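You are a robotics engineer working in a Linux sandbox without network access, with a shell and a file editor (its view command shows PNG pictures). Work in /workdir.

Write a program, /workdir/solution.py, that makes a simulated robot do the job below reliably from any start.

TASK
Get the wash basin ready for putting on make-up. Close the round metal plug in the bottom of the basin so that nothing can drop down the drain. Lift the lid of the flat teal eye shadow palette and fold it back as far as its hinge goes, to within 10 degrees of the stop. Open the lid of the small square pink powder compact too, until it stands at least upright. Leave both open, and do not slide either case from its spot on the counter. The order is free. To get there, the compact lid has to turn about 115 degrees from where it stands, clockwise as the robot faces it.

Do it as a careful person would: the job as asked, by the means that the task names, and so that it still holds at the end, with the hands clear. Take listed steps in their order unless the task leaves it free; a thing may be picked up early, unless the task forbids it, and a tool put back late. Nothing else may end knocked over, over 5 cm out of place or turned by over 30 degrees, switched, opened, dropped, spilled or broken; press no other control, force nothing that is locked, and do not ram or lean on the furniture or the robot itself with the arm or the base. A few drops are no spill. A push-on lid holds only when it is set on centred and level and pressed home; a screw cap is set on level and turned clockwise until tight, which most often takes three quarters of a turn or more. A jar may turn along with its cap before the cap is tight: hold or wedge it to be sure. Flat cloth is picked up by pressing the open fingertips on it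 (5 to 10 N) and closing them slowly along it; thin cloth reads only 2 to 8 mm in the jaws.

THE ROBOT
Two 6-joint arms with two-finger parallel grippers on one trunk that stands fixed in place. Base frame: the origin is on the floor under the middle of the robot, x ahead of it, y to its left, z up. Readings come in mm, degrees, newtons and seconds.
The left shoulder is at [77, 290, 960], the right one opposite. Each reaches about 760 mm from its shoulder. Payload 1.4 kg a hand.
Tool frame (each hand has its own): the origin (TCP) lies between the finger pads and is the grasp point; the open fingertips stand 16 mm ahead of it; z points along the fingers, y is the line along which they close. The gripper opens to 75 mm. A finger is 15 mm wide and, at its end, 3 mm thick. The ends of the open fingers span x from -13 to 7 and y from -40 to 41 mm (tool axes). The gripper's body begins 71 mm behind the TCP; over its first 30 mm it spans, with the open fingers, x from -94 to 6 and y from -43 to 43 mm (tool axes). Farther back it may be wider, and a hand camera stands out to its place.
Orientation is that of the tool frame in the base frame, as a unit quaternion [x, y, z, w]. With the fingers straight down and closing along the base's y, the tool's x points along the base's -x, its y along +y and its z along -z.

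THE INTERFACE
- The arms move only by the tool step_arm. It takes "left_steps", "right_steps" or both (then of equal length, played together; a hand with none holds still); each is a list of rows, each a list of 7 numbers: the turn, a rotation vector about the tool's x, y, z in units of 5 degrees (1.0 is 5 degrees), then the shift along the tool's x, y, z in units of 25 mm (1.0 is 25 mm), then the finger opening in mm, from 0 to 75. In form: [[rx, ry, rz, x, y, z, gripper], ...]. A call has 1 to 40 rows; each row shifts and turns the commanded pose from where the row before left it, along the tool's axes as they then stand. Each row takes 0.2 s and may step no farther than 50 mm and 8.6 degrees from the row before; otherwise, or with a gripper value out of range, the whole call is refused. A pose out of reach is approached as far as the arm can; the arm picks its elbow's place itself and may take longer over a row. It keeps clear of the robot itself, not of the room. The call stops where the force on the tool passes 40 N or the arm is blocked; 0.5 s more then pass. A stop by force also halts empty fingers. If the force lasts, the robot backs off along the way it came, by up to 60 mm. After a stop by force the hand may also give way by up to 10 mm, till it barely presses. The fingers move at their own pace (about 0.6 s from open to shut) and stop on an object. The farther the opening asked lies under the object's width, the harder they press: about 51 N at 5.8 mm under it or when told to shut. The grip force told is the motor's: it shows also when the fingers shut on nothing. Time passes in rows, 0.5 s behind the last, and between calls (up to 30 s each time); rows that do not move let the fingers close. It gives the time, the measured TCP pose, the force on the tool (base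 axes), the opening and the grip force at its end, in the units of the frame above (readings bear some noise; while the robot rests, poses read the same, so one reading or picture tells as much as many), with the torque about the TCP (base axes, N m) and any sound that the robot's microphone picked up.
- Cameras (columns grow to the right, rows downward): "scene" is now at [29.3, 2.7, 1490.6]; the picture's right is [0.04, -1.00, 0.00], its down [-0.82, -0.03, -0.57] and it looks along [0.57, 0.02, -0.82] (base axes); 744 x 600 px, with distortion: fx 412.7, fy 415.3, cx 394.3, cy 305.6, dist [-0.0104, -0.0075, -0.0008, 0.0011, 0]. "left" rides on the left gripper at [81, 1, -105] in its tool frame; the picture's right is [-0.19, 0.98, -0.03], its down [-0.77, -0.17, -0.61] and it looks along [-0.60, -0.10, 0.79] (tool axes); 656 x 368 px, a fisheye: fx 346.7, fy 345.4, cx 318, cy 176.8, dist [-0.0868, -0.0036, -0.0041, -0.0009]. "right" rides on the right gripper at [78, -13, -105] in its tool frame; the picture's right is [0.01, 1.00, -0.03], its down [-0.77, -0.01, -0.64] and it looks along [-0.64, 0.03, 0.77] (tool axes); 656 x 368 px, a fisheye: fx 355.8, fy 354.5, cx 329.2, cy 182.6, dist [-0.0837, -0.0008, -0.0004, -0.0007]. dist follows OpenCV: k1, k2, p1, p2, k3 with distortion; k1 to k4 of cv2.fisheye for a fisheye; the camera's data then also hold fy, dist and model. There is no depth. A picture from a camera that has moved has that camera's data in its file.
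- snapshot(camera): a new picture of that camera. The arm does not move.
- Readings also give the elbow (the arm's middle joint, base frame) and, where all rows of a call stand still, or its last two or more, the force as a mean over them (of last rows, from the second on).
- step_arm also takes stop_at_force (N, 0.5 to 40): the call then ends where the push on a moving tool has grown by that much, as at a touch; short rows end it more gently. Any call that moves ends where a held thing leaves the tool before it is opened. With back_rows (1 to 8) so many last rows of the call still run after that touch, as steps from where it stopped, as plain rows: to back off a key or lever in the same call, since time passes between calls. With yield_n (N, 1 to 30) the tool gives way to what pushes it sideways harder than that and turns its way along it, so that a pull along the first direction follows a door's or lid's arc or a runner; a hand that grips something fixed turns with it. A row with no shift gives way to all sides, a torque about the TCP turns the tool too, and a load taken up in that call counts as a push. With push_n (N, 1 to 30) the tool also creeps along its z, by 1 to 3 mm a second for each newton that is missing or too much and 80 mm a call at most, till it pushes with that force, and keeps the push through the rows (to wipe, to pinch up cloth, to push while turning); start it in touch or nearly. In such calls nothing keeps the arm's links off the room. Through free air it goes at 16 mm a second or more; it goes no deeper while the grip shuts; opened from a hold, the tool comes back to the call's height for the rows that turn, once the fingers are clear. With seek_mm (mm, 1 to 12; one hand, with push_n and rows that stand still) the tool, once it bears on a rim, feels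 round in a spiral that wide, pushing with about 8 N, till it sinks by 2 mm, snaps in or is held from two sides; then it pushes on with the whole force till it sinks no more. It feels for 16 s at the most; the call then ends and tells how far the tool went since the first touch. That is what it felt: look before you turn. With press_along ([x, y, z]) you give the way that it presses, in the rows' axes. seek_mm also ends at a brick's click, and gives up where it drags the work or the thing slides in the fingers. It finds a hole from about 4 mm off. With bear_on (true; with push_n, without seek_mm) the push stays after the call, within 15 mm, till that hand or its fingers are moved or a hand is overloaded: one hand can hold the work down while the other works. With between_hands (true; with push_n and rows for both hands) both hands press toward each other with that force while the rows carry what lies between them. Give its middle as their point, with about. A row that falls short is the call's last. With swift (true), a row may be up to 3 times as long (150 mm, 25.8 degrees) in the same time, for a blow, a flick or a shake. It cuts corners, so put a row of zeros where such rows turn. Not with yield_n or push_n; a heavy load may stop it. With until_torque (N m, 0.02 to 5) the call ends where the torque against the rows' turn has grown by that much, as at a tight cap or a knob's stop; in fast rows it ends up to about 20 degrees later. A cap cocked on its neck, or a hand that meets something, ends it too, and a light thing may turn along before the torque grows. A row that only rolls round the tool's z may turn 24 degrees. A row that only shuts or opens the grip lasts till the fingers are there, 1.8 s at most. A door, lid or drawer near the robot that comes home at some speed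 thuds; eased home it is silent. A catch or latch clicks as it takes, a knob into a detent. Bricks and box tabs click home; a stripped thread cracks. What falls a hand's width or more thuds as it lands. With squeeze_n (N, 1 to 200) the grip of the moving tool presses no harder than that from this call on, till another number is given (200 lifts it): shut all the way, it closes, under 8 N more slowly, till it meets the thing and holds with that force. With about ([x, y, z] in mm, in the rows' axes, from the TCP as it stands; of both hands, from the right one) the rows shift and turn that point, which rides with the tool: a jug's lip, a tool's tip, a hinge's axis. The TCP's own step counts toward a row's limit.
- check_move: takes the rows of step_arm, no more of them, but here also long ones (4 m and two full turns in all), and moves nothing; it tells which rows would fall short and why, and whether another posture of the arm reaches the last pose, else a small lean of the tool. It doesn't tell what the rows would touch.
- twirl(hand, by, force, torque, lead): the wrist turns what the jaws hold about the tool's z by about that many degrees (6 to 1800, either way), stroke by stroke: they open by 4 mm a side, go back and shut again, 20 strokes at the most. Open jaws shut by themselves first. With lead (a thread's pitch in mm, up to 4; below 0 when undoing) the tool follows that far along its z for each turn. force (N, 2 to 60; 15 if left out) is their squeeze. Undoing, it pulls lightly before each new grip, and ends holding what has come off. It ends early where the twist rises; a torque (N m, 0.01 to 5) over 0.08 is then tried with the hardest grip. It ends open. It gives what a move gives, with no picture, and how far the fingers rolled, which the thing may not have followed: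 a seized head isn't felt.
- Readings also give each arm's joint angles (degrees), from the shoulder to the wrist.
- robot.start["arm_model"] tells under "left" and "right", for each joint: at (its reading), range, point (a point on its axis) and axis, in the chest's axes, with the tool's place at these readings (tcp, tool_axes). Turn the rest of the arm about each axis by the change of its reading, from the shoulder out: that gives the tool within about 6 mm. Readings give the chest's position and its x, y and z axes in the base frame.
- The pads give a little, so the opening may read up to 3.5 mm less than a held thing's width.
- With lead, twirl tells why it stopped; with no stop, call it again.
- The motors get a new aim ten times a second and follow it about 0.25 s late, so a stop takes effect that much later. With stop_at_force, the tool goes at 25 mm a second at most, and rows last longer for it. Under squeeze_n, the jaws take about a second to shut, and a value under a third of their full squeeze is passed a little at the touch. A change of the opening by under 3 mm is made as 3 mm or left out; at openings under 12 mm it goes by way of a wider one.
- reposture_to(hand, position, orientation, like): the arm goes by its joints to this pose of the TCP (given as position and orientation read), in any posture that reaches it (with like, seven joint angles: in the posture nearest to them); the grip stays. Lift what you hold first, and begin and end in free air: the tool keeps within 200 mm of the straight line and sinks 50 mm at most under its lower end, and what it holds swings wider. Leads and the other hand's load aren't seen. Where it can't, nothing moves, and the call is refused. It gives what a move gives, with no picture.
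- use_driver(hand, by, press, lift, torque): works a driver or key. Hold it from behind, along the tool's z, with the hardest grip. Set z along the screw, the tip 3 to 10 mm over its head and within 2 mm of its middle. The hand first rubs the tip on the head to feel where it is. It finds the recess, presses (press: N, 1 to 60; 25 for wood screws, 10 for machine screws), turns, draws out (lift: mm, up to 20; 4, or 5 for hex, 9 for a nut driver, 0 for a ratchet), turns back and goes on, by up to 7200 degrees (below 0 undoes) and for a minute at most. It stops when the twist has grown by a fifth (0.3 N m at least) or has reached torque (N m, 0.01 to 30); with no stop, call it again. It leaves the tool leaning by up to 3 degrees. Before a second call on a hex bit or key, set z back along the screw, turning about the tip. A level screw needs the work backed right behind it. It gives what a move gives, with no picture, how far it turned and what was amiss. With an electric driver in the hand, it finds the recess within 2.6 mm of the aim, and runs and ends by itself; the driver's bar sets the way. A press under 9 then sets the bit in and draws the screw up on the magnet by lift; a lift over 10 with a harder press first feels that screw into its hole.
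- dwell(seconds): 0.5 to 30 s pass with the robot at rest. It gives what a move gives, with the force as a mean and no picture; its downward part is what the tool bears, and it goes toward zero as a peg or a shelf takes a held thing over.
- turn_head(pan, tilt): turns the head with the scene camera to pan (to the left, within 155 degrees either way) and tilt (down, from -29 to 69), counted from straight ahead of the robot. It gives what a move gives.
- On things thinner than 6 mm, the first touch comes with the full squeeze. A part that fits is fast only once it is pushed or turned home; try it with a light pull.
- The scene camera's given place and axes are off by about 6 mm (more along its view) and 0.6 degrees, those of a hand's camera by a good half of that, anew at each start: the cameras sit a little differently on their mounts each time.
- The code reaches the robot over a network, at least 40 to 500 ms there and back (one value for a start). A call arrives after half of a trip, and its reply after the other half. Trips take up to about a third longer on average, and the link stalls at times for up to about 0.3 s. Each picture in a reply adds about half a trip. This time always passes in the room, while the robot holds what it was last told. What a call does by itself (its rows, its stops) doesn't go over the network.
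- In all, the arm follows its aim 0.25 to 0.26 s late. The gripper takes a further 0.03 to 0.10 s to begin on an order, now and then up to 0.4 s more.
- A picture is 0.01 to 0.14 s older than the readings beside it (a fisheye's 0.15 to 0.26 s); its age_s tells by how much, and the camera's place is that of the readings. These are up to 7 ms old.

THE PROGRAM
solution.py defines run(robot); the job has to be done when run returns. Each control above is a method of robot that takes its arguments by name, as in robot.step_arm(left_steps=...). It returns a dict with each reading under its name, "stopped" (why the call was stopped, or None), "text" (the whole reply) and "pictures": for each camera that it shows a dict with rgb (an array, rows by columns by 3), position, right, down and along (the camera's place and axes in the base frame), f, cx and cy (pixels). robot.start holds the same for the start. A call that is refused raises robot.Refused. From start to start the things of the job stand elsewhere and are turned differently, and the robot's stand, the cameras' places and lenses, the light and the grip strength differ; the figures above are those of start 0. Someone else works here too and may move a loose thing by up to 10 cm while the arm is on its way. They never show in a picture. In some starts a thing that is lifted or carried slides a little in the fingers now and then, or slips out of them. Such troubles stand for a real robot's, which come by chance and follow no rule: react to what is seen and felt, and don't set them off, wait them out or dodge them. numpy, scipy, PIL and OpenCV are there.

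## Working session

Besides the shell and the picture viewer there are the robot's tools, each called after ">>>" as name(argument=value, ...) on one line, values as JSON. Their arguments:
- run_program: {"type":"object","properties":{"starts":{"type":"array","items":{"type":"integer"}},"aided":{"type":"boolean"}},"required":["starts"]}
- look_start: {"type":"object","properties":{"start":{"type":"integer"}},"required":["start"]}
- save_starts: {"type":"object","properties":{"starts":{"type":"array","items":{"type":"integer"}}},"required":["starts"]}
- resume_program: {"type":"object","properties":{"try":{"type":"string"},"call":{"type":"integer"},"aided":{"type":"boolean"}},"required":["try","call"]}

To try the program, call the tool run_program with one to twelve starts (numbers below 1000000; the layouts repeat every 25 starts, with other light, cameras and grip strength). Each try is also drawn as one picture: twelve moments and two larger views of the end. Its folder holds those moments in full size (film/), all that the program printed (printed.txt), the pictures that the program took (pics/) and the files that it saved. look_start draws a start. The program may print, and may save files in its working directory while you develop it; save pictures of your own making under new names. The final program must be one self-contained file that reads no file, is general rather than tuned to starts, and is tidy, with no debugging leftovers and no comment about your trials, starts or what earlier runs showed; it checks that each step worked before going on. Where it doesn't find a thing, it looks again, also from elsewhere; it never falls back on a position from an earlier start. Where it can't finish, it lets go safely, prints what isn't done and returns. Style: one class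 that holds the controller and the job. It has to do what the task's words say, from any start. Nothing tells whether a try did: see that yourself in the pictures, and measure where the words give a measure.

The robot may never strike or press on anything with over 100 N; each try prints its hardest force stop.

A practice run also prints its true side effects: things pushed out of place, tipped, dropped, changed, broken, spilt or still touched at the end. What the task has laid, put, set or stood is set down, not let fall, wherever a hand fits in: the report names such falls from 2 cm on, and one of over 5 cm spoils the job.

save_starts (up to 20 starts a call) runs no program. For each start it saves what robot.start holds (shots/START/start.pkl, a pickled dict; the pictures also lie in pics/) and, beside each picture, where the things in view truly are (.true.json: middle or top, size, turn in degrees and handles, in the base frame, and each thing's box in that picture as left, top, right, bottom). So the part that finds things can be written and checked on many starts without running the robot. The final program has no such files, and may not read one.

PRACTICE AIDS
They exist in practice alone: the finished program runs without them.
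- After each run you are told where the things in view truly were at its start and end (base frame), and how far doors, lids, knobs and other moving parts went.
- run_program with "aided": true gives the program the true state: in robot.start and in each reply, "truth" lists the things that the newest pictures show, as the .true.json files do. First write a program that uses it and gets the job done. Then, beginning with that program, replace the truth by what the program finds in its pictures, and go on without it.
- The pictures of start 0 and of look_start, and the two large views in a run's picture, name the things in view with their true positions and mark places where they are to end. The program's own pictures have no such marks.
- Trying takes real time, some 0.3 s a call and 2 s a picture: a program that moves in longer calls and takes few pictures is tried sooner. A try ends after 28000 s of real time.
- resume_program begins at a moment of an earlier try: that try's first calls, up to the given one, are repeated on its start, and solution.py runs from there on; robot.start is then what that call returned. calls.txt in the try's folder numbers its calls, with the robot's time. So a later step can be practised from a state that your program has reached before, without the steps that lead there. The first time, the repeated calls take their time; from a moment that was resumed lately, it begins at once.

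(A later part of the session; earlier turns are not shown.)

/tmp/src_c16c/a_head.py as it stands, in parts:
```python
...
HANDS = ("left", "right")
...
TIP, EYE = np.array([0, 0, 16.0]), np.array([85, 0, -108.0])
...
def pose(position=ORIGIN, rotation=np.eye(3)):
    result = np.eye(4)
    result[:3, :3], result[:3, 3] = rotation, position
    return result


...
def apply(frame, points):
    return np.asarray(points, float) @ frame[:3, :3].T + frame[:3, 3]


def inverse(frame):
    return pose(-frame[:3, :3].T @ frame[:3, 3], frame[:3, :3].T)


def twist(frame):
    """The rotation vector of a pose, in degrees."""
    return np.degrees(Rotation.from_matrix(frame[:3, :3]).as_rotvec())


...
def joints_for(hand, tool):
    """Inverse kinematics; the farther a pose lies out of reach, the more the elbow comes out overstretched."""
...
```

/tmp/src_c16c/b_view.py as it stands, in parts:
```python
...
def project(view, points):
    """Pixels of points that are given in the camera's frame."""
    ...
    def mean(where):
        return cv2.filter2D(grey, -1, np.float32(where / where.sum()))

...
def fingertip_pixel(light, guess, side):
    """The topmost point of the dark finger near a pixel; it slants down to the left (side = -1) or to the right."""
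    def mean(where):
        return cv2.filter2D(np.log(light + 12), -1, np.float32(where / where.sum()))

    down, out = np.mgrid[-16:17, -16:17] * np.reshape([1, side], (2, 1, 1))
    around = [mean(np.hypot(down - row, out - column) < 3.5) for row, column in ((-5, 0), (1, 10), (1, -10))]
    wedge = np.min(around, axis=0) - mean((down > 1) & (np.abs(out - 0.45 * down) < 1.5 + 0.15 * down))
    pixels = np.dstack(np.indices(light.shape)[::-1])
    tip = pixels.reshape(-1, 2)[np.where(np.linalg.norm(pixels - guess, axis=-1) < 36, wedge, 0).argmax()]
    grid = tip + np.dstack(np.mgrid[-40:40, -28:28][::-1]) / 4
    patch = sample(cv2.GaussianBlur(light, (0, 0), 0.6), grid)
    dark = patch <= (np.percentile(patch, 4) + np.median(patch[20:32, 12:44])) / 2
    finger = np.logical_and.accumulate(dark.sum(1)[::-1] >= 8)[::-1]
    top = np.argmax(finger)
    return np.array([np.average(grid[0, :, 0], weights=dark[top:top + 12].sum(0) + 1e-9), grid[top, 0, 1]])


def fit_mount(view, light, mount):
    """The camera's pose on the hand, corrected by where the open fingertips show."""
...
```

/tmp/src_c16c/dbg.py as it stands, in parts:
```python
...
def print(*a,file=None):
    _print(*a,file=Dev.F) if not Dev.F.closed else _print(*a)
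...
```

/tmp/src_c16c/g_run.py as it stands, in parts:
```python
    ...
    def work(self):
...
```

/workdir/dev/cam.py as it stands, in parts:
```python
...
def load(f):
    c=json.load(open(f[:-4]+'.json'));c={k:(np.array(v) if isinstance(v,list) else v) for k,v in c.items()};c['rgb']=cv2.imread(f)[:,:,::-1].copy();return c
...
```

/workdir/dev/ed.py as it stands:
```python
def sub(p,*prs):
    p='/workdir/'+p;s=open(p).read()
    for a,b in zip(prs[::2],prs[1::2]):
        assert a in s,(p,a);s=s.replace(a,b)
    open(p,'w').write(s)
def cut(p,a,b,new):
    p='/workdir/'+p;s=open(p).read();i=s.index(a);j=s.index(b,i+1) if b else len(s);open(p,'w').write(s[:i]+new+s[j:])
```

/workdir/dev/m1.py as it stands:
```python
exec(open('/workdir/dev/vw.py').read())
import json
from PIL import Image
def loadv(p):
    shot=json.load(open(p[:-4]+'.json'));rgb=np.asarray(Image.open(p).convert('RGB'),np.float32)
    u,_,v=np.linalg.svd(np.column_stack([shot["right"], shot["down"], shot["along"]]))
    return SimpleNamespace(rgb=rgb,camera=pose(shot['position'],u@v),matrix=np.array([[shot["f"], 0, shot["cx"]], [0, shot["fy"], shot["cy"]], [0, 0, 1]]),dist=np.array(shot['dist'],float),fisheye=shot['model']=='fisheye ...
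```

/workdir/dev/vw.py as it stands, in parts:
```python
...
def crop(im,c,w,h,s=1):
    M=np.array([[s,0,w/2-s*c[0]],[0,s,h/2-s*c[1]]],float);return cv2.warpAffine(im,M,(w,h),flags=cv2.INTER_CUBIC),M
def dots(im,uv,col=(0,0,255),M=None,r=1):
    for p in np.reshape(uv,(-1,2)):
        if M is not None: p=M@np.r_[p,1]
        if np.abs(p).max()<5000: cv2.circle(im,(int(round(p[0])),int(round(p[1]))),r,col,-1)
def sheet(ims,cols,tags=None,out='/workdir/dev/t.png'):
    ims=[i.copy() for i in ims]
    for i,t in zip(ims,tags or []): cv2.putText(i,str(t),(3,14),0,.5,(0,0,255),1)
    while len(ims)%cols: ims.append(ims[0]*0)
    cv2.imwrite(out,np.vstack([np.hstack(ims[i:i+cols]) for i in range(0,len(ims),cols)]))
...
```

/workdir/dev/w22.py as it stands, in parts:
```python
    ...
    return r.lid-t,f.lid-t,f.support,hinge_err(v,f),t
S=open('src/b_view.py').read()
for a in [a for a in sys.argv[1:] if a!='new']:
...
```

```bash
cd /workdir; cat >> dev/m1.py <<'E'
ims=[];tags=[]
for d in sum((dirs(a) for a in sys.argv[1:]),[]):
    n=d.split('start')[-1];st=pickle.load(open(f'/workdir/shots/{n}/start.pkl','rb'))
    for h in HANDS:
        tool=pose(st[h+'_position'],Rotation.from_quat(st[h+'_orientation']).as_matrix())
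        mount=inverse(tool)@loadv(d+f'/pics/000_{h}.png').camera
        W=[loadv(p) for p in sorted(glob.glob(d+f'/pics/*_{h}.png'))[1:6]];view=W[-1]
        light=np.percentile([w.rgb.max(-1) for w in W],75,axis=0)
        tips=np.array([[5.5,-39.6,16],[5.5,39.6,16]]);g=project(view,apply(inverse(mount),tips))
        seen=np.array([fingertip_pixel(light,x,s) for x,s in zip(g,(-1,1))]);m=fit_mount(view,light,mount)
        print(n,h[0],(seen-g).ravel(),(m-mount)[:3,3],twist(m@inverse(mount)),mount[:3,3],st[h+'_gripper_width'])
        for a,b in zip(g,seen):
            im,M=crop(cv2.cvtColor(np.uint8(light),cv2.COLOR_GRAY2BGR),a,160,160,2);dots(im,a,(0,255,0),M);dots(im,b,(0,0,255),M);ims.append(im);tags.append(n+h[0])
sheet(ims,8,tags)
E
python dev/m1.py 112
```

```text
300 l [-0.9 -9.  -2.5 -9.3] [-2.4  0.3 -2.9] [-0.  -0.1  0. ] [  80.9    5.  -107.7] 75.0
300 r [5.8 2.8 7.9 3.2] [-0.4 -2.9  2.2] [0.1 0.  0.1] [  83.9   -8.  -106. ] 75.0
301 l [ -5.5 -10.6   1.9 -10.8] [-6.9  0.6  2.9] [-0.  -0.2 -0. ] [  87.4    3.1 -108.4] 74.9
301 r [ 7.3 -5.3  5.  -4.5] [-1.  -2.7 -2.4] [ 0.1 -0.1 -0. ] [  81.6   -7.8 -109.7] 74.9
302 l [ -8.2   6.7 -10.9   6. ] [ 3.2  3.9 -0.5] [-0.1  0.1 -0.1] [  80.6    4.5 -110.3] 75.0
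302 r [ 1.6 -0.2 15.2 15.6] [-4.5 -2.6 11.2] [ 1.9  0.1 -2.8] [  78.3  -11.7 -105.6] 75.0
303 l [-5.6  2.4 -3.1  2.1] [-0.4  1.6  2.5] [-0.1  0.  -0. ] [  79.1   12.1 -109.6] 75.1
303 r [ 6.7 -1.9  3.3 -1.9] [ 0.6 -2.3 -2.8] [ 0.  -0.   0.1] [  80.8   -8.2 -109.1] 75.1
304 l [ 4.4 -0.5 14.  -1.2] [-3.7 -4.3  6.4] [0.2 0.  0. ] [  84.9   12.7 -112. ] 74.9
304 r [5.8 1.7 0.5 1.5] [ 2.7 -1.5 -3.2] [0. 0. 0.] [  83.3   -8.6 -106.5] 74.9
305 l [-7.7 -3.2 -4.8 -3.7] [-2.7  2.6  1.3] [-0.1 -0.1 -0.1] [  83.     3.  -105.9] 74.9
305 r [12.8 -7.   9.4 -5.4] [-1.4 -4.6 -3. ] [ 0.2 -0.1 -0. ] [  81.6  -10.  -109.7] 74.9
306 l [-1.1 -6.7  2.9 -7.2] [-3.9 -0.9  1.2] [ 0.  -0.1 -0. ] [  86.8   11.2 -110.7] 75.0
306 r [ -9.6 -10.7  -1.8 -11.1] [-6.4  2.3  2.6] [-0.1 -0.1  0. ] [  84.6   -4.2 -105. ] 75.0
307 l [-0.3  1.8  1.2  2. ] [-0.1 -0.2  1.4] [ 0.  0. -0.] [  86.5    9.4 -106.7] 75.0
307 r [ 1.9 16.4  0.1 16.3] [ 6.3 -1.5  2.6] [ 0.1  0.2 -0.1] [  82.6   -9.7 -109.4] 75.0
308 l [-0.8  7.9 -3.2  8.7] [4.  1.5 0.1] [-0.   0.1 -0.1] [  82.5    6.8 -109.9] 75.1
308 r [9.2 1.7 2.1 0.8] [ 3.3 -2.7 -4.6] [0.1 0.  0. ] [  89.6   -9.1 -110.2] 75.1
309 l [-7.1  5.  -3.1  3.6] [-0.8  2.3  3.7] [-0.2  0.1  0.1] [  87.4    1.7 -111.5] 75.1
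309 r [ 2.8 -0.9  1.1 -2. ] [ 0.2 -0.8 -1.7] [-0.1 -0.   0.2] [  82.4   -6.3 -108.2] 75.1
310 l [ 6.2 -4.1  5.6 -4.7] [-0.9 -2.5 -1.3] [-0.  -0.1  0.2] [  78.6    9.  -107.3] 74.9
310 r [-4.3  4.6  2.7  6.6] [-1.5  0.3  6.2] [ 0.2  0.1 -0.2] [  87.9   -8.  -106.7] 74.9
311 l [-6.3 -1.3 -4.4 -2.1] [-1.7  2.1  1.3] [-0.2 -0.   0.1] [  85.3   12.6 -109. ] 75.0
311 r [-6.  -2.  -1.2 -0.9] [-2.4  1.8  2.9] [ 0.  -0.  -0.1] [  88.2  -11.8 -109.1] 75.0
```

View /workdir/dev/t.png

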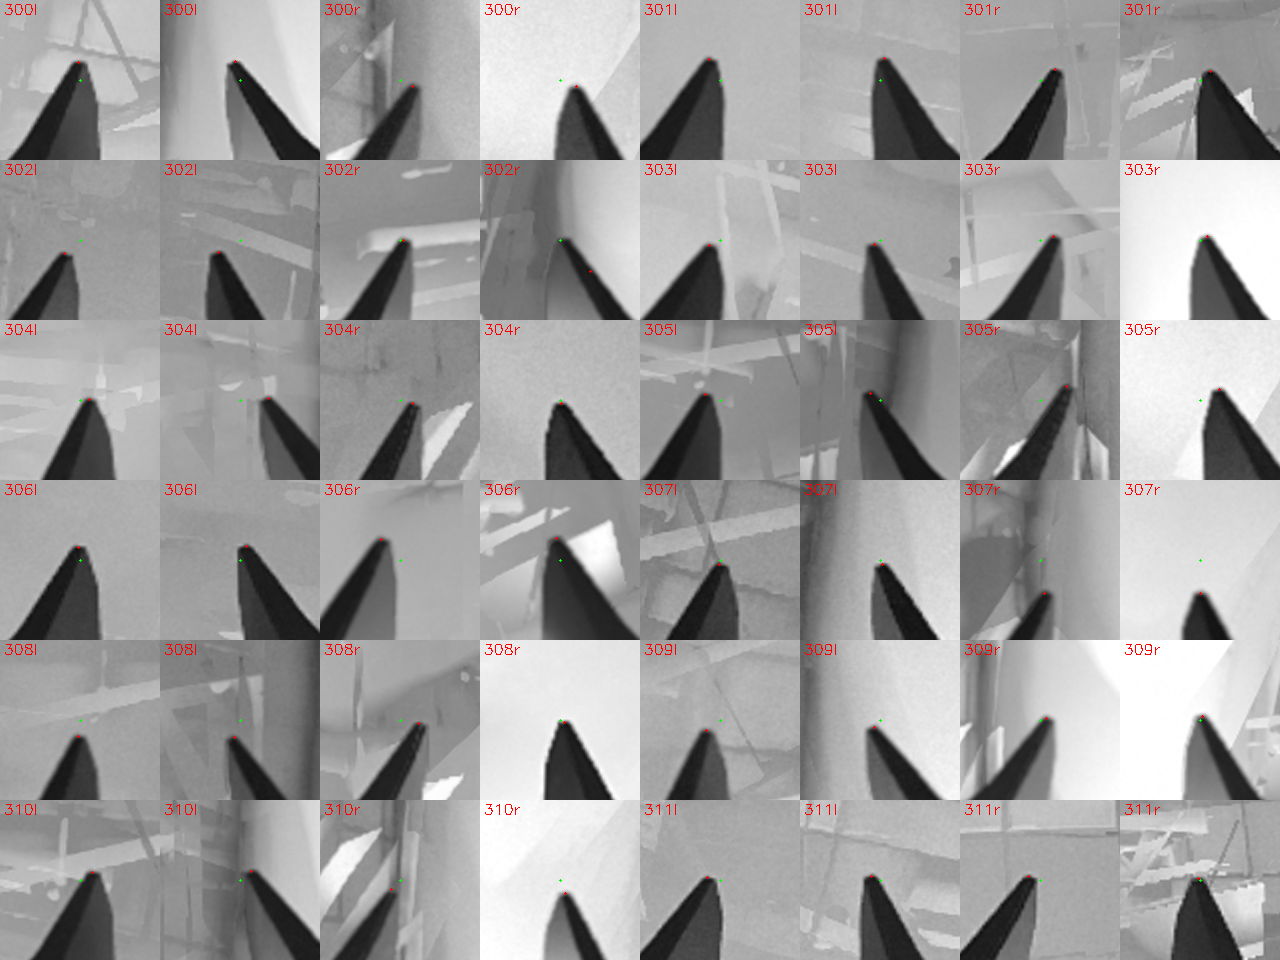

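```bash
cd /workdir; python - <<'E'
exec(open('dev/ed.py').read())
sub('src/b_view.py','''    around = [mean(np.hypot(down - row, out - column) < 3.5) for row, column in ((-5, 0), (1, 10), (1, -10))]
''','''    around = [mean(np.hypot(down - row, out - col) < 3.5) for row, col in ((-5, 0), (-5, -6), (1, 10), (1, -10))]
''')
E
python dev/m1.py 112 | awk '{print}' | cut -c1-90; ls runs/112_start300/pics | wc -l; python - <<'E'
import glob,os
import re
L=open('/workdir/runs/112_start300/calls.txt').read().split('\n')
print(len(L),L[-3:])
print([os.path.basename(p)[:-4] for p in sorted(glob.glob('/workdir/runs/112_start300/pics/*.png'))])
E
```

```text
300 l [-0.9 -9.  -2.5 -9.3] [-2.4  0.3 -2.9] [-0.  -0.1  0. ] [  80.9    5.  -107.7] 75.0
300 r [5.8 2.8 7.9 3.2] [-0.4 -2.9  2.2] [0.1 0.  0.1] [  83.9   -8.  -106. ] 75.0
301 l [ -5.5 -10.6   1.9 -10.8] [-6.9  0.6  2.9] [-0.  -0.2 -0. ] [  87.4    3.1 -108.4] 7
301 r [ 7.3 -5.3  5.  -4.5] [-1.  -2.7 -2.4] [ 0.1 -0.1 -0. ] [  81.6   -7.8 -109.7] 74.9
302 l [ -8.2   6.7 -10.9   6. ] [ 3.2  3.9 -0.5] [-0.1  0.1 -0.1] [  80.6    4.5 -110.3] 7
302 r [ 1.6 -0.2  2.  -0.4] [-0.4 -0.7  0.3] [-0.  -0.   0.1] [  78.3  -11.7 -105.6] 75.0
303 l [-5.6  2.4 -3.1  2.1] [-0.4  1.6  2.5] [-0.1  0.  -0. ] [  79.1   12.1 -109.6] 75.1
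303 r [ 6.7 -1.9  3.3 -1.9] [ 0.6 -2.3 -2.8] [ 0.  -0.   0.1] [  80.8   -8.2 -109.1] 75.1
304 l [ 4.4 -0.5 14.  -1.2] [-3.7 -4.3  6.4] [0.2 0.  0. ] [  84.9   12.7 -112. ] 74.9
304 r [5.8 1.7 0.5 1.5] [ 2.7 -1.5 -3.2] [0. 0. 0.] [  83.3   -8.6 -106.5] 74.9
305 l [-7.7 -3.2 -4.8 -3.7] [-2.7  2.6  1.3] [-0.1 -0.1 -0.1] [  83.     3.  -105.9] 74.9
305 r [12.8 -7.   9.4 -5.4] [-1.4 -4.6 -3. ] [ 0.2 -0.1 -0. ] [  81.6  -10.  -109.7] 74.9
306 l [-1.1 -6.7  2.9 -7.2] [-3.9 -0.9  1.2] [ 0.  -0.1 -0. ] [  86.8   11.2 -110.7] 75.0
306 r [ -9.6 -10.7  -1.8 -11.1] [-6.4  2.3  2.6] [-0.1 -0.1  0. ] [  84.6   -4.2 -105. ] 7
307 l [-0.3  1.8  1.2  2. ] [-0.1 -0.2  1.4] [ 0.  0. -0.] [  86.5    9.4 -106.7] 75.0
307 r [ 1.9 16.4  0.1 16.3] [ 6.3 -1.5  2.6] [ 0.1  0.2 -0.1] [  82.6   -9.7 -109.4] 75.0
308 l [-0.8  7.9 -3.2  8.7] [4.  1.5 0.1] [-0.   0.1 -0.1] [  82.5    6.8 -109.9] 75.1
308 r [9.2 1.7 2.1 0.8] [ 3.3 -2.7 -4.6] [0.1 0.  0. ] [  89.6   -9.1 -110.2] 75.1
309 l [-7.1  5.  -3.1  3.6] [-0.8  2.3  3.7] [-0.2  0.1  0.1] [  87.4    1.7 -111.5] 75.1
309 r [ 2.7 -0.9  1.1 -2. ] [ 0.2 -0.8 -1.6] [-0.1 -0.   0.2] [  82.4   -6.3 -108.2] 75.1
310 l [ 6.2 -4.1  5.6 -4.7] [-0.9 -2.5 -1.3] [-0.  -0.1  0.2] [  78.6    9.  -107.3] 74.9
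310 r [-4.8  5.6  2.7  6.6] [-1.5  0.4  6.6] [ 0.   0.1 -0. ] [  87.9   -8.  -106.7] 74.9
311 l [-6.3 -1.3 -4.4 -2.1] [-1.7  2.1  1.3] [-0.2 -0.   0.1] [  85.3   12.6 -109. ] 75.0
311 r [-6.  -2.  -1.2 -0.9] [-2.4  1.8  2.9] [ 0.  -0.  -0.1] [  88.2  -11.8 -109.1] 75.0
570
918 ['916 1576.5 s step_arm', '917 1578.5 s step_arm', '']
['000_left', '000_right', '000_scene', '002_left', '003_right', '005_left', '007_right', '009_left', '010_right', '012_left', '013_right', '016_left', '017_right', '018_scene', '019_scene', '024_right', '026_right', '045_scene', '048_scene', '051_right', '053_right', '056_scene', '059_left', '062_left', '065_left', '070_left', '075_left', '080_left', '085_left', '089_left', '093_left', '098_left', '101_left', '103_right', '107_right', '109_right', '111_right', '115_right', '117_right', '120_right', '124_right', '128_right', '130_left', '133_left', '137_left', '141_left', '146_left', '149_left', '156_right', '160_right', '162_left', '165_left', '167_left', '170_left', '173_left', '177_left', '181_left', '183_left', '187_left', '191_left', '198_left', '202_scene', '211_scene', '214_scene', '216_left', '218_scene', '220_right', '223_right', '225_right', '230_right', '234_right', '238_right', '243_right', '247_right', '250_right', '253_right', '258_right', '260_right', '262_left', '265_left', '268_left', '270_left', '272_left', '276_left', '280_left', '285_left', '289_right', '292_right', '294_left', '298_left', '300_left', '303_left', '306_left', '310_left', '314_left', '319_left', '323_right', '326_right', '329_left', '332_left', '334_left', '336_left', '340_left', '344_left', '349_left', '353_left', '357_left', '360_left', '363_left', '366_left', '369_right', '371_right', '373_right', '377_right', '381_right', '385_right', '390_right', '394_right',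 '398_right', '402_right', '406_right', '410_right', '415_right', '418_right', '422_right', '426_right', '430_right', '434_right', '439_right', '443_right', '447_right', '451_right', '454_left', '457_left', '460_right', '462_right', '464_right', '467_right', '471_right', '475_right', '479_right', '483_right', '488_right', '492_right', '496_right', '500_right', '504_right', '508_right', '513_right', '517_right', '521_right', '525_right', '529_right', '533_right', '537_right', '542_right', '545_left', '548_left', '550_right', '552_right', '554_right', '558_right', '562_right', '566_right', '571_right', '575_right', '579_right', '583_right', '587_right', '591_right', '595_right', '600_right', '604_right', '608_right', '612_right', '616_left', '619_left', '621_right', '623_right', '625_right', '628_right', '633_right', '637_right', '641_right', '645_right', '649_right', '655_left', '667_scene', '669_left', '671_left', '673_left', '675_left', '677_scene', '679_right', '681_right', '683_right', '686_right', '688_right', '690_right', '693_right', '706_left', '708_left', '710_left', '714_left', '717_left', '721_left', '725_left', '729_left', '731_left', '734_left', '737_left', '741_left', '743_right', '746_right', '748_right', '751_right', '753_right', '757_right', '761_right', '765_right', '768_right', '771_right', '777_left', '781_left', '783_right', '785_left', '788_left', '790_right', '793_right', '795_right', '797_right', '800_right', '802_right', '805_right', '812_left', '815_left', '818_right', '821_right', '824_right', '826_right', '829_right', '831_right', '833_right', '840_left', '843_left', '845_right', '847_right', '849_right', '851_right', '853_right', '855_right', '863_left', '866_left', '868_right', '871_right', '873_right', '875_right', '877_right', '879_right',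 '887_left', '890_left', '892_right', '894_right', '896_right', '899_right', '901_right', '903_right', '913_left', '924_scene', '925_scene', '927_scene', '930_scene', '933_scene', '938_scene', '940_scene', '943_scene', '946_scene', '951_scene', '953_scene', '956_scene', '959_scene', '964_scene', '966_scene', '969_scene', '972_scene']
```

```bash
cd /workdir; cat > dev/ps.py <<'E'
import sys,glob,os,cv2,numpy as np
d=glob.glob('/workdir/runs/'+sys.argv[1])[0];cols=int(sys.argv[2]);ims=[]
P={int(os.path.basename(p).split('_')[0]):p for p in glob.glob(d+'/pics/*.png')}
ns=[]
for a in sys.argv[3:]:
    if '-' in a: lo,hi=map(int,a.split('-'));ns+=[n for n in sorted(P) if lo<=n<=hi]
    else: ns.append(int(a))
w=1600//cols;h=w*368//656
for n in ns:
    im=cv2.resize(cv2.imread(P[n]),(w,h),interpolation=cv2.INTER_AREA);cv2.putText(im,os.path.basename(P[n])[:-4],(3,14),0,.5,(0,0,255),1);ims.append(im)
while len(ims)%cols: ims.append(ims[0]*0)
cv2.imwrite('/workdir/dev/t.png',np.vstack([np.hstack(ims[i:i+cols]) for i in range(0,len(ims),cols)]))
E
python dev/ps.py 112_start300 5 250 258 260 262 270 280 285 289 294 303 314 319 323 329 336 349 357 360 363 366 369 373 385 402 451
```

```text
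(no output)
```

View /workdir/dev/t.png

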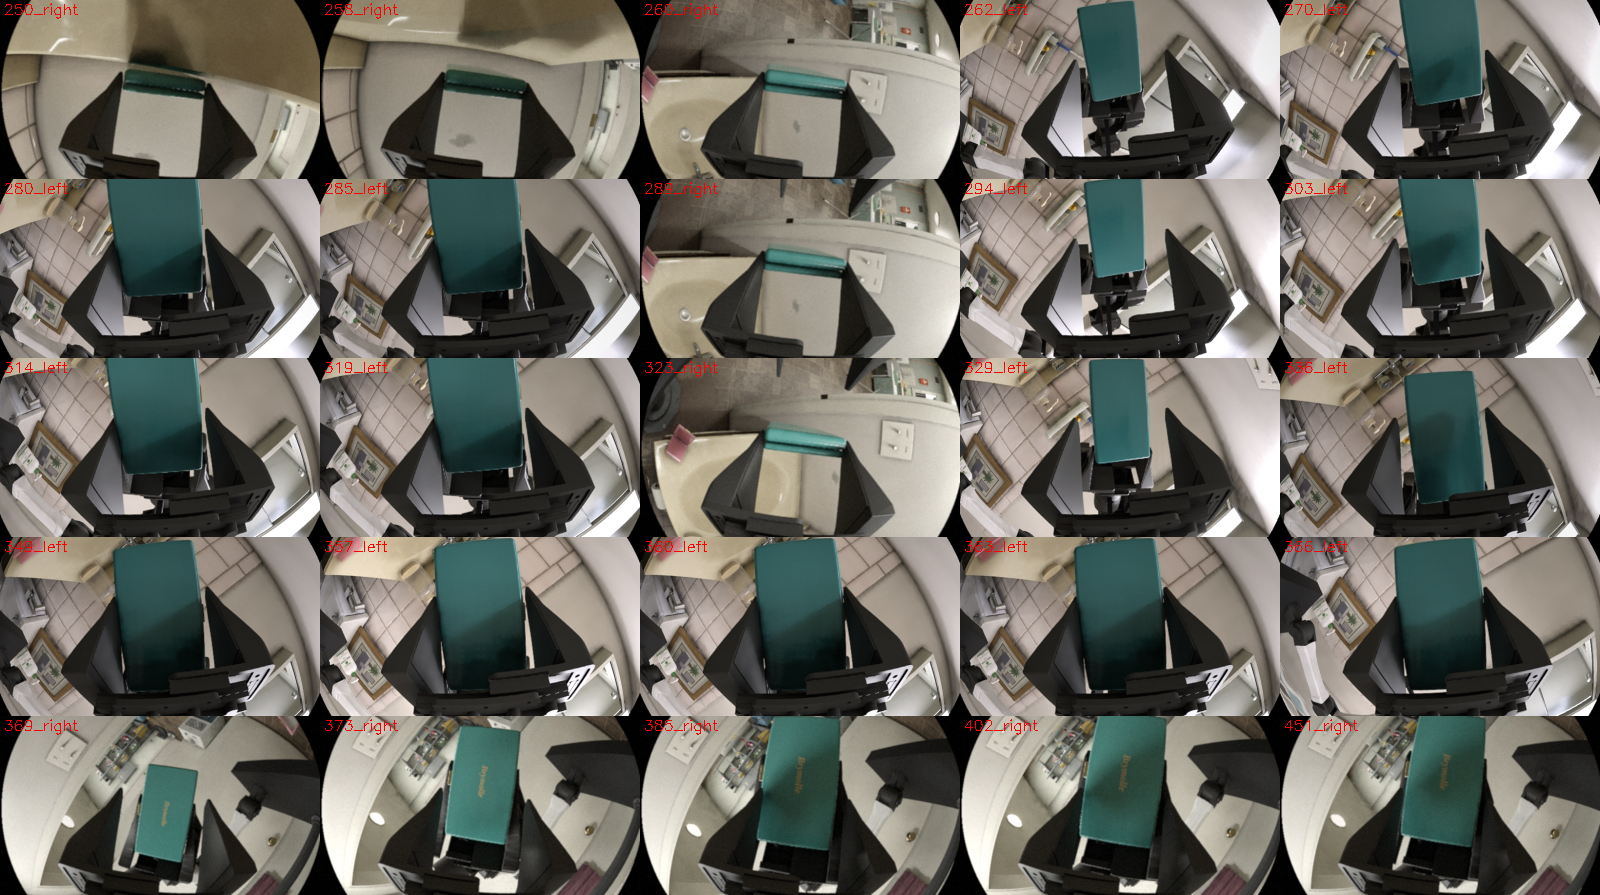

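```bash
cd /workdir; cat src/b_ways.py; cat dev/j8.py dev/tr; grep -n "around = " src/b_view.py
```

```text
# ---- grips and pushes, in a case's frame

def bowl_depth(places):
    """How far at the least the bowl lies below the counter at places that are counted from the plug."""
    return PLUG_DEPTH * np.maximum(0, 1 - (((places - BOWL_MIDDLE) / (BOWL_RIM - 25)) ** 2).sum(-1)) ** 0.75


def case_spheres(case):
    """Spheres (x, y, z, radius) that cover a case."""
    x, y = np.divide(CASE_SIZE[case.kind], 2) - 12
    base = np.array(list(product(np.linspace(-x, x, 4), (-y, y), [10]))) * case.scale
    return np.c_[apply(case.frame, np.vstack([base, apply(lid_swing(case, case.lid), base)])), np.full(16, 18)]


def finger_gap(first, second):
    """Distance between the fingers of two tool poses, as seen along the case's depth."""
    if abs(second[2, 1]) > 0.9:  # jaws on a corner take up that end of the case
        return 45 - (apply(first, FINGER_SHAPE)[:, 0] * np.sign(second[0, 3])).max()
    if abs(first[:3, 1] @ second[:3, 1]) < 0.5:
        return np.inf
    shapes = [apply(tool, FINGER_SHAPE)[:, [0, 2]] for tool in (first, second)]
    normals = unit(np.vstack([np.roll(shape, 1, 0) - shape for shape in shapes])) @ [[0, 1], [-1, 0]]
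    a, b = (shape @ normals.T for shape in shapes)
    return np.maximum(a.min(0) - b.max(0), b.min(0) - a.max(0)).max()


def astride(point, lean, side, up=1, across=Y):
    """Tool pose with the jaws across a level axis and the deepest corner of the fingertips at a point's height."""
    along = np.cross(across, Z)
    rotation = axes(np.sin(np.radians(lean)) * along - up * np.cos(np.radians(lean)) * Z, side * along)
    return pose(point - rotation @ TIP + up * 5.5 * abs(rotation[2, 0]) * Z, rotation)


def edge_grip(case, x, lean, side, depth, up=1, roll=0, across=Y):
    """A pinch on two opposite edges of the shut case, from above (up = 1) or from below.

    With a roll above 0 the rear finger reaches deeper; depth is that of the other one. Where the
    jaws barely fit, the way brings the deeper finger to its edge first.
    """
    length = CASE_SIZE[case.kind] @ across[:2]
    span = length + TAB_LENGTH * (up > 0 and abs(x) < 5) * across[1]
    spare, along, lead = 75 - span * case.scale, np.cross(across, Z), -1 if roll < 0 else 1
    full = depth + span * np.sin(np.radians(abs(roll)))
    edge = case.scale * (length / 2 if lead > 0 else span - length / 2)

    def stage(sunk, gap, tilt):
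        tip = x * along - lead * (edge + gap) * across + (LID_TOP * case.scale * (up > 0) - up * sunk) * Z
        return turn(along, up * tilt, tip) @ astride(tip + 37.5 * lead * across, lean, side, up, across)

    way = [stage(-14, spare / 2, roll), stage(full, spare / 2, roll)]
    if spare < 12:
        way[:1] = [stage(-10, 6, 11 * lead), stage(8, 6, 11 * lead), stage(8, -1.5, 11 * lead),
                   stage(max(full, 10), -1.5, roll)]
    if span * case.scale > TIGHT:
        way[3:] = [stage(3.5 + 1.3 * tilt, -2.5, tilt * lead) for tilt in (6, 3.5, 1.5)]
        way += [stage(6, -1.5, 0), stage(min(full, 9), 0, 0)]
    tab = apply(inverse(way[-1]), list(product((-7.5, 7.5), [0], (13, 17))))[:, [0, 2]].tolist()
    finger = np.float32(FINGER_SHAPE[:, [0, 2]])
    grazes = span == length and max(cv2.pointPolygonTest(finger, corner, True) for corner in tab) > -4
    part = lid_swing(case, case.lid * (up > 0))
    return SimpleNamespace(way=part @ way, frame=part @ way[-1], later=[], normal=up * part[:3, 2], rise=25, span=span,
                           opening=75, part="lid" if up > 0 else "base", lid=case.lid,
                           cost=0.1 * abs(lean) + 0.15 * abs(x) + 100 * grazes * across[1])


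def corner_grip(case, corner, bite, heading, slant, side):
    """A pinch on the top and the bottom of a shut case's corner, the fingers slanting down a little."""
    outward, fall = spin(2, np.radians(heading)) @ unit(corner), np.tan(np.radians(slant))
    rotation = axes(-outward - fall * Z, side * np.cross(Z, outward))
    under = (np.r_[CASE_SIZE[case.kind], 0] * case.scale / 2 - 13) * corner - (bite - 13) * outward
    under[2] = -3 - bite * fall
    frame = pose(under, rotation) @ pose(21 * np.sign(rotation[2, 1]) * Y - TIP)
    way = [pose((bite + back) * outward + up * Z) @ frame for back, up in ((35, 35), (25, -3))]
    return SimpleNamespace(way=way, frame=frame, later=[], normal=outward, rise=25, span=LID_TOP, opening=42,
                           part="corner", lid=0, under=under, cost=0.5 * slant + 0.1 * abs(heading) + 26 - bite)


def face_grip(case, x, lean, side, lid):
    """A pinch on both faces of the lid when it stands at this angle."""
    front = CASE_SIZE[case.kind][1] * case.scale / 2
    edge = lid_swing(case, lid) @ pose([x, front, (HINGE_HEIGHT + LID_TOP) * case.scale / 2], spin(0, -np.pi / 2))
    way = [edge @ astride(-0.7 * front * Z, lean, side) @ pose(back * unit(EYE - TIP)) for back in (25, 0)]
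    return SimpleNamespace(way=way, frame=way[-1], later=[], normal=edge[:3, 2], rise=-10, span=LID_TOP - HINGE_HEIGHT,
                           opening=40, part="faces", lid=lid, place=(x, lean, side),
                           cost=0.1 * abs(lean) + 0.3 * abs(x))


def clamped(held, swing):
    """A case in the tool's frame with its lid flat against a jaw, and the changes still open to it."""
    lid = lid_swing(held, held.lid)
    normal = (held.frame @ lid)[:3, 2]
    frame = nudge(np.r_[ORIGIN, np.degrees(np.cross(normal, Y) * np.sign(normal[1]))]) @ held.frame
    frame[1, 3] -= apply(frame @ lid, Z * (LID_TOP - held.grip.span / 2) * held.scale)[1]

    def about(axis, point):
        return np.r_[np.radians(np.cross(axis, Z * BASE_TOP - point)), axis]

    pinch, spread = inverse(frame)[:3, 3], np.zeros((7, 7))
    spread[:3, :3] = lid[:3, :3] * [3, 3, 0.7]
    spread[:6, 3:6] = np.transpose([about(axis, pinch) for axis in (lid[:3, :3] * [0.5, 0.5, 2]).T])
    spread[:, 6] = np.r_[about(-swing * X, hinge(held)), swing]
    return changed(held, frame=frame), spread


def standing(case, stance, droop):
    """The motion that stands the case's lid at an angle to the counter, the base hanging down to its front edge."""
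    front = Y * CASE_SIZE[case.kind][1] * case.scale / 2
    return turn(X, -droop, front) @ lid_swing(case, stance + droop - case.lid)


def in_gap(case, place, stance, radius, angle):
    """The tool with its fingers at an angle to the base and their tips at a radius and angle from the hinge."""
    rotation = face_grip(case, *place, stance).frame[:3, :3]
    return pose(apply(lid_swing(case, angle), hinge(case) + [place[0], radius, 0]), rotation) @ pose(-TIP)


def lid_spread(case, place, stance):
    """Shut fingertips that come down on the base. As they part, one turns the lid and the other holds the base."""
    depth = CASE_SIZE[case.kind][1] * case.scale
    end, slant = np.radians([STOP + 2 if case.kind == "palette" else STOP - 3, stance])
    sides = np.cos([end - slant, slant]) / np.sin(end)
    span = min(80, (depth - 9) / sides.max())
    out, apart = span * sides[0], spin(0, slant)[:, 2]
    way = [in_gap(case, place, stance, *at)
           for at in ((depth + 18, case.lid / 2), (out + 12, min(25, case.lid / 2)), (out, 0))]
    frame = way[2] = pose(3 * apart + (1.5 + 5.5 * abs(way[2][2, 0])) * Z) @ way[2]
    stroke = (span - 6) * apart
    return SimpleNamespace(way=way, frame=frame, later=[pose(stroke / 2) @ frame], stroke=stroke,
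                           normal=Z, rise=15, opening=0, span=0, part="none",
                           cost=0.4 * abs(place[0]) + 0.1 * abs(place[1]) + 0.7 * abs(stance - 56))


def lid_push(case, place, stance):
    """Shut fingertips that push the lid back near its edge, while its own weight keeps the base down."""
    lever = CASE_SIZE[case.kind][1] * case.scale - 14
    frame, *later = (in_gap(case, place, stance + (STOP - angle) / 4, lever, angle)
                     for angle in np.linspace(case.lid - 13, STOP + 2, 7))
    outside = in_gap(case, place, stance + (STOP + 13 - case.lid) / 4, lever + 32, case.lid / 2)
    return SimpleNamespace(way=[outside, frame], frame=frame, later=later, stroke=None,
                           normal=Z, rise=15, opening=0, span=0, part="none",
                           cost=0.8 * abs(place[0]) + 0.1 * abs(place[1]) + 0.2 * stance + 120)


def rim_pushes(case, degrees):
    """Pushes on a shut case's long sides that turn it by an angle, each about the pivot that friction gives it."""
    half = np.r_[CASE_SIZE[case.kind], 0] * case.scale / 2
    for (share, rub), side in product(((0.8, 0), (0.55, 0.25), (0.3, 0.25)), (1, -1)):
        outward, along = side * Y, -np.sign(degrees) * side * X
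        point, force = half * (outward + share * along) + LID_TOP * case.scale * Z, rub * along - outward
        pivot = np.cross(Z, force) * DRAG_RADIUS ** 2 / np.cross(point, force)[2]
        yield SimpleNamespace(point=point, outward=outward, pivot=pivot, degrees=degrees,
                              motion=turn(Z, degrees, pivot), cost=4)


def side_pushes(push, rotations):
    """Shut fingertips that come down beside the lid's rim and follow the point that they push."""
    points = [apply(turn(Z, angle, push.pivot), push.point) for angle in np.linspace(0, push.degrees, 5)]
    for rotation, depth in product(rotations, (6, 11)):
        fingers, slant = SHUT_FINGERS @ rotation.T, np.degrees(np.arccos(rotation[2] @ unit(EYE - TIP)))
        lowest = fingers[fingers[:, 2].argmin()]
        low = fingers[fingers[:, 2] < lowest[2] + depth - 1]
        touch = low[(low @ push.outward).argmin()]
        tool = pose(-np.r_[touch[:2], lowest[2] + depth], rotation)
        first, *later = (pose(point) @ tool for point in points)
        frame = pose((2 + depth / 3 + 12 * max(0, -rotation[:, 2] @ push.outward)) * push.outward) @ first
        body = apply(tool, BODY_CORNERS)
        grazing = max(0, slant - 72) + max(0, 8 - np.maximum(body @ push.outward, body[:, 2]).min())
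        yield SimpleNamespace(way=[pose((depth + 12) * Z) @ frame], frame=frame, later=later,
                              normal=Z, rise=20, opening=0, span=0, part="none",
                              cost=0.3 * (lowest - touch) @ push.outward + 12 - depth + 0.05 * slant + 3 * grazing)


def stand_off(case, grip):
    """The pose before a grip's way in from which the camera sees the whole case, the fingers well clear of it."""
    start = grip.way[0]
    shifts = np.array(list(product(range(-60, 161, 10), [0], range(-160, 1, 10))), float)
    shifts = shifts[shifts @ start[:3, :3].T @ grip.normal >= grip.rise]
    points = apply(inverse(start), case_spheres(changed(case, frame=np.eye(4)))[:, :3]) - shifts[:, None]
    bearings = np.degrees(np.arctan2(EYE[0] - points[..., 0], points[..., 2] - EYE[2]))
    hidden = np.maximum(0, np.abs(bearings - 38) - 18).mean(1)
    near = np.maximum(0, 65 - np.linalg.norm((points - TIP)[..., ::2], axis=-1).min(1))
    return start @ pose(shifts[np.argmin(40 * hidden + 10 * near + np.linalg.norm(shifts, axis=1))])
def job(b):
    b.survey()
    b.attempt("palette", b.open_case, "palette")
#!/bin/sh
# tr RUN [all]: the dev log of each start of a run
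cd /workdir; for D in $(ls -d runs/$1*); do echo "== $D $(tail -1 $D/calls.txt)"; if [ -n "$2" ]; then cat $D/track.txt; else grep -v ' sup \|^MARK\|^TAKE' $D/track.txt; fi | cut -c1-200; done
235:    around = cv2.resize(cv2.medianBlur(coarse, 5), shade.shape[::-1])
345:    around = [mean(np.hypot(down - row, out - col) < 3.5) for row, col in ((-5, 0), (-5, -6), (1, 10), (1, -10))]
```

```bash
cd /workdir; cat > dev/j11.py <<'E'
class Enough(BaseException): pass
_follow=Dev.follow
def follow(s,*a,**k):
    if s.robot.n>385: raise Enough()
    return _follow(s,*a,**k)
Dev.follow=follow
_posture=Dev.posture
def posture(s,h,target,*a):
    try: return _posture(s,h,target,*a)
    except RuntimeError:
        print('NOREACH',h,apply(target,TIP),target[:3,2]*100,joints_for(h,target),[f.name for f in traceback.extract_stack()[-4:-1]]);raise
Dev.posture=posture
def job(b):
    try: b.work()
    except Enough: pass
E
src/mk j11; sed -n 18,60p runs/112_start303/calls.txt | tr '\n' ';'
```

```text
undefined: set() unused: {'time'}
18 12.0 s step_arm;19 13.0 s step_arm;20 19.8 s step_arm;21 19.9 s snapshot;22 22.9 s step_arm;23 23.0 s snapshot;24 25.1 s step_arm;25 26.9 s step_arm;26 33.2 s step_arm;27 40.1 s step_arm;28 40.2 s snapshot;29 43.5 s step_arm;30 43.6 s snapshot;31 45.8 s step_arm;32 47.2 s step_arm;33 53.7 s step_arm;34 60.4 s step_arm;35 60.5 s snapshot;36 64.2 s step_arm;37 64.3 s snapshot;38 66.5 s step_arm;39 68.0 s step_arm;40 75.0 s step_arm;41 75.1 s snapshot;42 82.7 s step_arm;43 82.8 s snapshot;44 89.2 s step_arm;45 89.3 s snapshot;46 94.4 s step_arm;47 94.5 s snapshot;48 96.4 s step_arm;49 96.5 s snapshot;50 98.2 s step_arm;51 98.3 s snapshot;52 100.4 s step_arm;53 101.8 s step_arm;54 101.9 s snapshot;55 104.6 s step_arm;56 104.7 s snapshot;57 106.6 s step_arm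;58 107.8 s step_arm;59 107.9 s snapshot;60 110.8 s step_arm;
```

>>> run_program(starts=[300,303,304], aided=true)

```text
start 300: the program ran to its end; ended at 684 s after 386 calls; force stops 0; side effects: compact tipped; compact was pushed out of place; compact is still touched; compact/lid is still touched; picture: runs/114_start300/film.png
truly, at the start (base frame, mm): basin stopper middle [588.0, -122.0, 700.0], slid to 14.0 (shut 0.0, open 14.0); compact lid middle [731.0, 101.0, 814.0], turned to -0.0 degrees (shut 0.0, open 115.0); compact lid middle [321.0, -78.0, 814.0], turned to -0.0 degrees (shut 0.0, open 115.0); powder compact middle [321.0, -78.0, 803.0], turned 6.0 degrees; bath soap box middle [526.0, -394.0, 1054.0], turned -141.0 degrees; soap pump middle [504.0, -322.0, 972.0], slid to -0.0 (shut 0.0, open 12.0); soap bottle middle [500.0, -328.0, 875.0], turned -155.0 degrees; small rubber duck middle [571.0, -343.0, 1058.0], turned -171.0 degrees; framed picture middle [112.0, -754.0, 919.0], turned -141.0 degrees; sprayer trigger middle [245.0, -504.0, 684.0], turned to -0.0 degrees (shut 0.0, open 9.0); bidet sprayer middle [275.0, -525.0, 664.0], turned 129.0 degrees; tip-out tray middle [490.0, 59.0, 664.0], turned to -0.0 degrees (shut 0.0, open 40.0); flush lever middle [121.0, -500.0, 684.0], turned to -0.0 degrees (shut 0.0, open 32.0); body lotion bottle middle [29.0, -707.0, 838.0], turned 167.0 degrees; toothbrush middle [619.0, -344.0, 1129.0], turned -51.0 degrees; tank lid middle [57.0, -699.0, 737.0], turned 129.0 degrees
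truly, at the end (base frame, mm): basin stopper middle [588.0, -122.0, 686.0], slid to 0.0 (shut 0.0, open 14.0); compact lid middle [731.0, 101.0, 814.0], turned to -0.0 degrees (shut 0.0, open 115.0); compact lid middle [355.0, -63.0, 1183.0], turned to -0.0 degrees (shut 0.0, open 115.0); powder compact middle [355.0, -53.0, 1186.0], turned -22.0 degrees; soap pump middle [504.0, -322.0, 972.0], slid to -0.0 (shut 0.0, open 12.0); small rubber duck middle [571.0, -343.0, 1058.0], turned -171.0 degrees; bath soap box middle [526.0, -394.0, 1054.0], turned -141.0 degrees; toothbrush middle [619.0, -344.0, 1129.0], turned -51.0 degrees; soap bottle middle [500.0, -328.0, 875.0], turned -155.0 degrees
truly, parts that move: basin stopper slides from 0 (shut) to 14 (open) mm: 14 at the start, -0 to 14 on the way, 0 at the end; compact lid turns from 0 (shut) to 115 (open) degrees: -0 at the start, -0 to -0 on the way, -0 at the end; compact lid turns from 0 (shut) to 115 (open) degrees: -0 at the start, -0 to -0 on the way, -0 at the end; soap pump slides from 0 (shut) to 12 (open) mm: -0 at the start, -0 to -0 on the way, -0 at the end; sprayer trigger turns from 0 (shut) to 9 (open) degrees: -0 at the start, -0 to -0 on the way, -0 at the end; tip-out tray turns from 0 (shut) to 40 (open) degrees: -0 at the start, -0 to -0 on the way, -0 at the end; flush lever turns from 0 (shut) to 32 (open) degrees: -0 at the start, -0 to -0 on the way, -0 at the end; bathroom light switch turns from 0 (shut) to 50 (open) degrees: 50 at the start, 50 to 50 on the way, 50 at the end

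start 303: the program ran to its end; ended at 711 s after 386 calls; force stops 0; side effects: palette/lid is still touched; picture: runs/114_start303/film.png
truly, at the start (base frame, mm): basin stopper middle [691.0, -33.0, 695.0], slid to 14.0 (shut 0.0, open 14.0); compact lid middle [635.0, 243.0, 810.0], turned to -0.0 degrees (shut 0.0, open 115.0); compact lid middle [493.0, -217.0, 809.0], turned to -0.0 degrees (shut 0.0, open 115.0); powder compact middle [494.0, -217.0, 799.0], turned -104.0 degrees; bathroom light switch middle [436.0, 309.0, 1198.0], turned to 50.0 degrees (shut 0.0, open 50.0); fan switch middle [488.0, 307.0, 1188.0], turned to -0.0 degrees (shut 0.0, open 50.0); tip-out tray middle [491.0, 15.0, 660.0], turned to -0.0 degrees (shut 0.0, open 40.0)
truly, at the end (base frame, mm): basin stopper middle [691.0, -33.0, 695.0], slid to 14.0 (shut 0.0, open 14.0); compact lid middle [654.0, 245.0, 839.0], turned to 54.3 degrees (shut 0.0, open 115.0); compact lid middle [534.0, -230.0, 833.0], turned to 105.3 degrees (shut 0.0, open 115.0); eye shadow palette middle [638.0, 243.0, 801.0], turned -83.0 degrees; hot basin tap middle [845.0, -14.0, 841.0], turned to 0.0 degrees (shut 0.0, open 120.0); tip-out tray middle [491.0, 15.0, 660.0], turned to -0.0 degrees (shut 0.0, open 40.0); drain lift rod middle [859.0, -70.0, 864.0], slid to -0.0 (shut 0.0, open 20.0); fan switch middle [488.0, 307.0, 1188.0], turned to -0.0 degrees (shut 0.0, open 50.0); cold basin tap middle [839.0, -124.0, 841.0], turned to 0.0 degrees (shut 0.0, open 120.0); bathroom light switch middle [436.0, 309.0, 1198.0], turned to 50.0 degrees (shut 0.0, open 50.0)
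truly, parts that move: basin stopper slides from 0 (shut) to 14 (open) mm: 14 at the start, 14 to 14 on the way, 14 at the end; compact lid turns from 0 (shut) to 115 (open) degrees: -0 at the start, -0 to -0 on the way, -0 at the end; compact lid turns from 0 (shut) to 115 (open) degrees: -0 at the start, -0 to -0 on the way, -0 at the end; bathroom light switch turns from 0 (shut) to 50 (open) degrees: 50 at the start, 50 to 50 on the way, 50 at the end; fan switch turns from 0 (shut) to 50 (open) degrees: -0 at the start, -0 to -0 on the way, -0 at the end; tip-out tray turns from 0 (shut) to 40 (open) degrees: -0 at the start, -0 to -0 on the way, -0 at the end; compact lid turns from 0 (shut) to 115 (open) degrees: -0 at the start, -0 to -0 on the way, -0 at the end; hot basin tap turns from 0 (shut) to 120 (open) degrees: 0 at the start, 0 to 0 on the way, 0 at the end

start 304: the program ran to its end; ended at 656 s after 347 calls; force stops 0; side effects: none; picture: runs/114_start304/film.png
truly, at the start (base frame, mm): basin stopper middle [586.0, -1.0, 710.0], slid to 14.0 (shut 0.0, open 14.0); compact lid middle [631.0, 307.0, 824.0], turned to -0.0 degrees (shut 0.0, open 115.0); compact lid middle [320.0, -63.0, 822.0], turned to -0.0 degrees (shut 0.0, open 115.0); framed picture middle [230.0, -708.0, 930.0], turned -130.0 degrees; body lotion bottle middle [179.0, -653.0, 849.0], turned -142.0 degrees; sprayer trigger middle [316.0, -438.0, 695.0], turned to -0.0 degrees (shut 0.0, open 9.0); bidet sprayer middle [349.0, -453.0, 674.0], turned 140.0 degrees; flush lever middle [193.0, -456.0, 695.0], turned to -0.0 degrees (shut 0.0, open 32.0); bath soap box middle [573.0, -279.0, 1065.0], turned -130.0 degrees; soap pump middle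 [527.0, -197.0, 982.0], slid to -0.0 (shut 0.0, open 12.0); soap bottle middle [524.0, -204.0, 885.0], turned -150.0 degrees; powder compact middle [320.0, -62.0, 813.0], turned -5.0 degrees; tank lid middle [166.0, -664.0, 748.0], turned 140.0 degrees; tip-out tray middle [458.0, 160.0, 675.0], turned to -0.0 degrees (shut 0.0, open 40.0); eye shadow palette middle [631.0, 307.0, 814.0], turned 149.0 degrees; small rubber duck middle [609.0, -221.0, 1068.0], turned -160.0 degrees
truly, at the end (base frame, mm): basin stopper middle [586.0, -1.0, 696.0], slid to 0.0 (shut 0.0, open 14.0); compact lid middle [605.0, 256.0, 853.0], turned to 115.0 degrees (shut 0.0, open 115.0); compact lid middle [324.0, -22.0, 842.0], turned to 115.0 degrees (shut 0.0, open 115.0); bathroom light switch middle [594.0, 426.0, 1212.0], turned to 50.0 degrees (shut 0.0, open 50.0); fan switch middle [634.0, 392.0, 1203.0], turned to -0.0 degrees (shut 0.0, open 50.0); toothbrush middle [656.0, -214.0, 1140.0], turned -40.0 degrees; bath soap box middle [573.0, -279.0, 1065.0], turned -130.0 degrees; small rubber duck middle [609.0, -221.0, 1068.0], turned -160.0 degrees; right mirror door middle [533.0, -259.0, 1738.0], slid to 0.0 (shut 0.0, open 225.0); soap pump middle [527.0, -197.0, 982.0], slid to -0.0 (shut 0.0, open 12.0)
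truly, parts that move: basin stopper slides from 0 (shut) to 14 (open) mm: 14 at the start, -0 to 14 on the way, 0 at the end; compact lid turns from 0 (shut) to 115 (open) degrees: -0 at the start, -0 to -0 on the way, -0 at the end; compact lid turns from 0 (shut) to 115 (open) degrees: -0 at the start, -0 to 115 on the way, 115 at the end; sprayer trigger turns from 0 (shut) to 9 (open) degrees: -0 at the start, -0 to -0 on the way, -0 at the end; flush lever turns from 0 (shut) to 32 (open) degrees: -0 at the start, -0 to -0 on the way, -0 at the end; soap pump slides from 0 (shut) to 12 (open) mm: -0 at the start, -0 to -0 on the way, -0 at the end; tip-out tray turns from 0 (shut) to 40 (open) degrees: -0 at the start, -0 to -0 on the way, -0 at the end; bathroom light switch turns from 0 (shut) to 50 (open) degrees: 50 at the start, 50 to 50 on the way, 50 at the end
```

```bash
cd /workdir; dev/tr 113
```

```text
ls: cannot access 'runs/113*': No such file or directory
```

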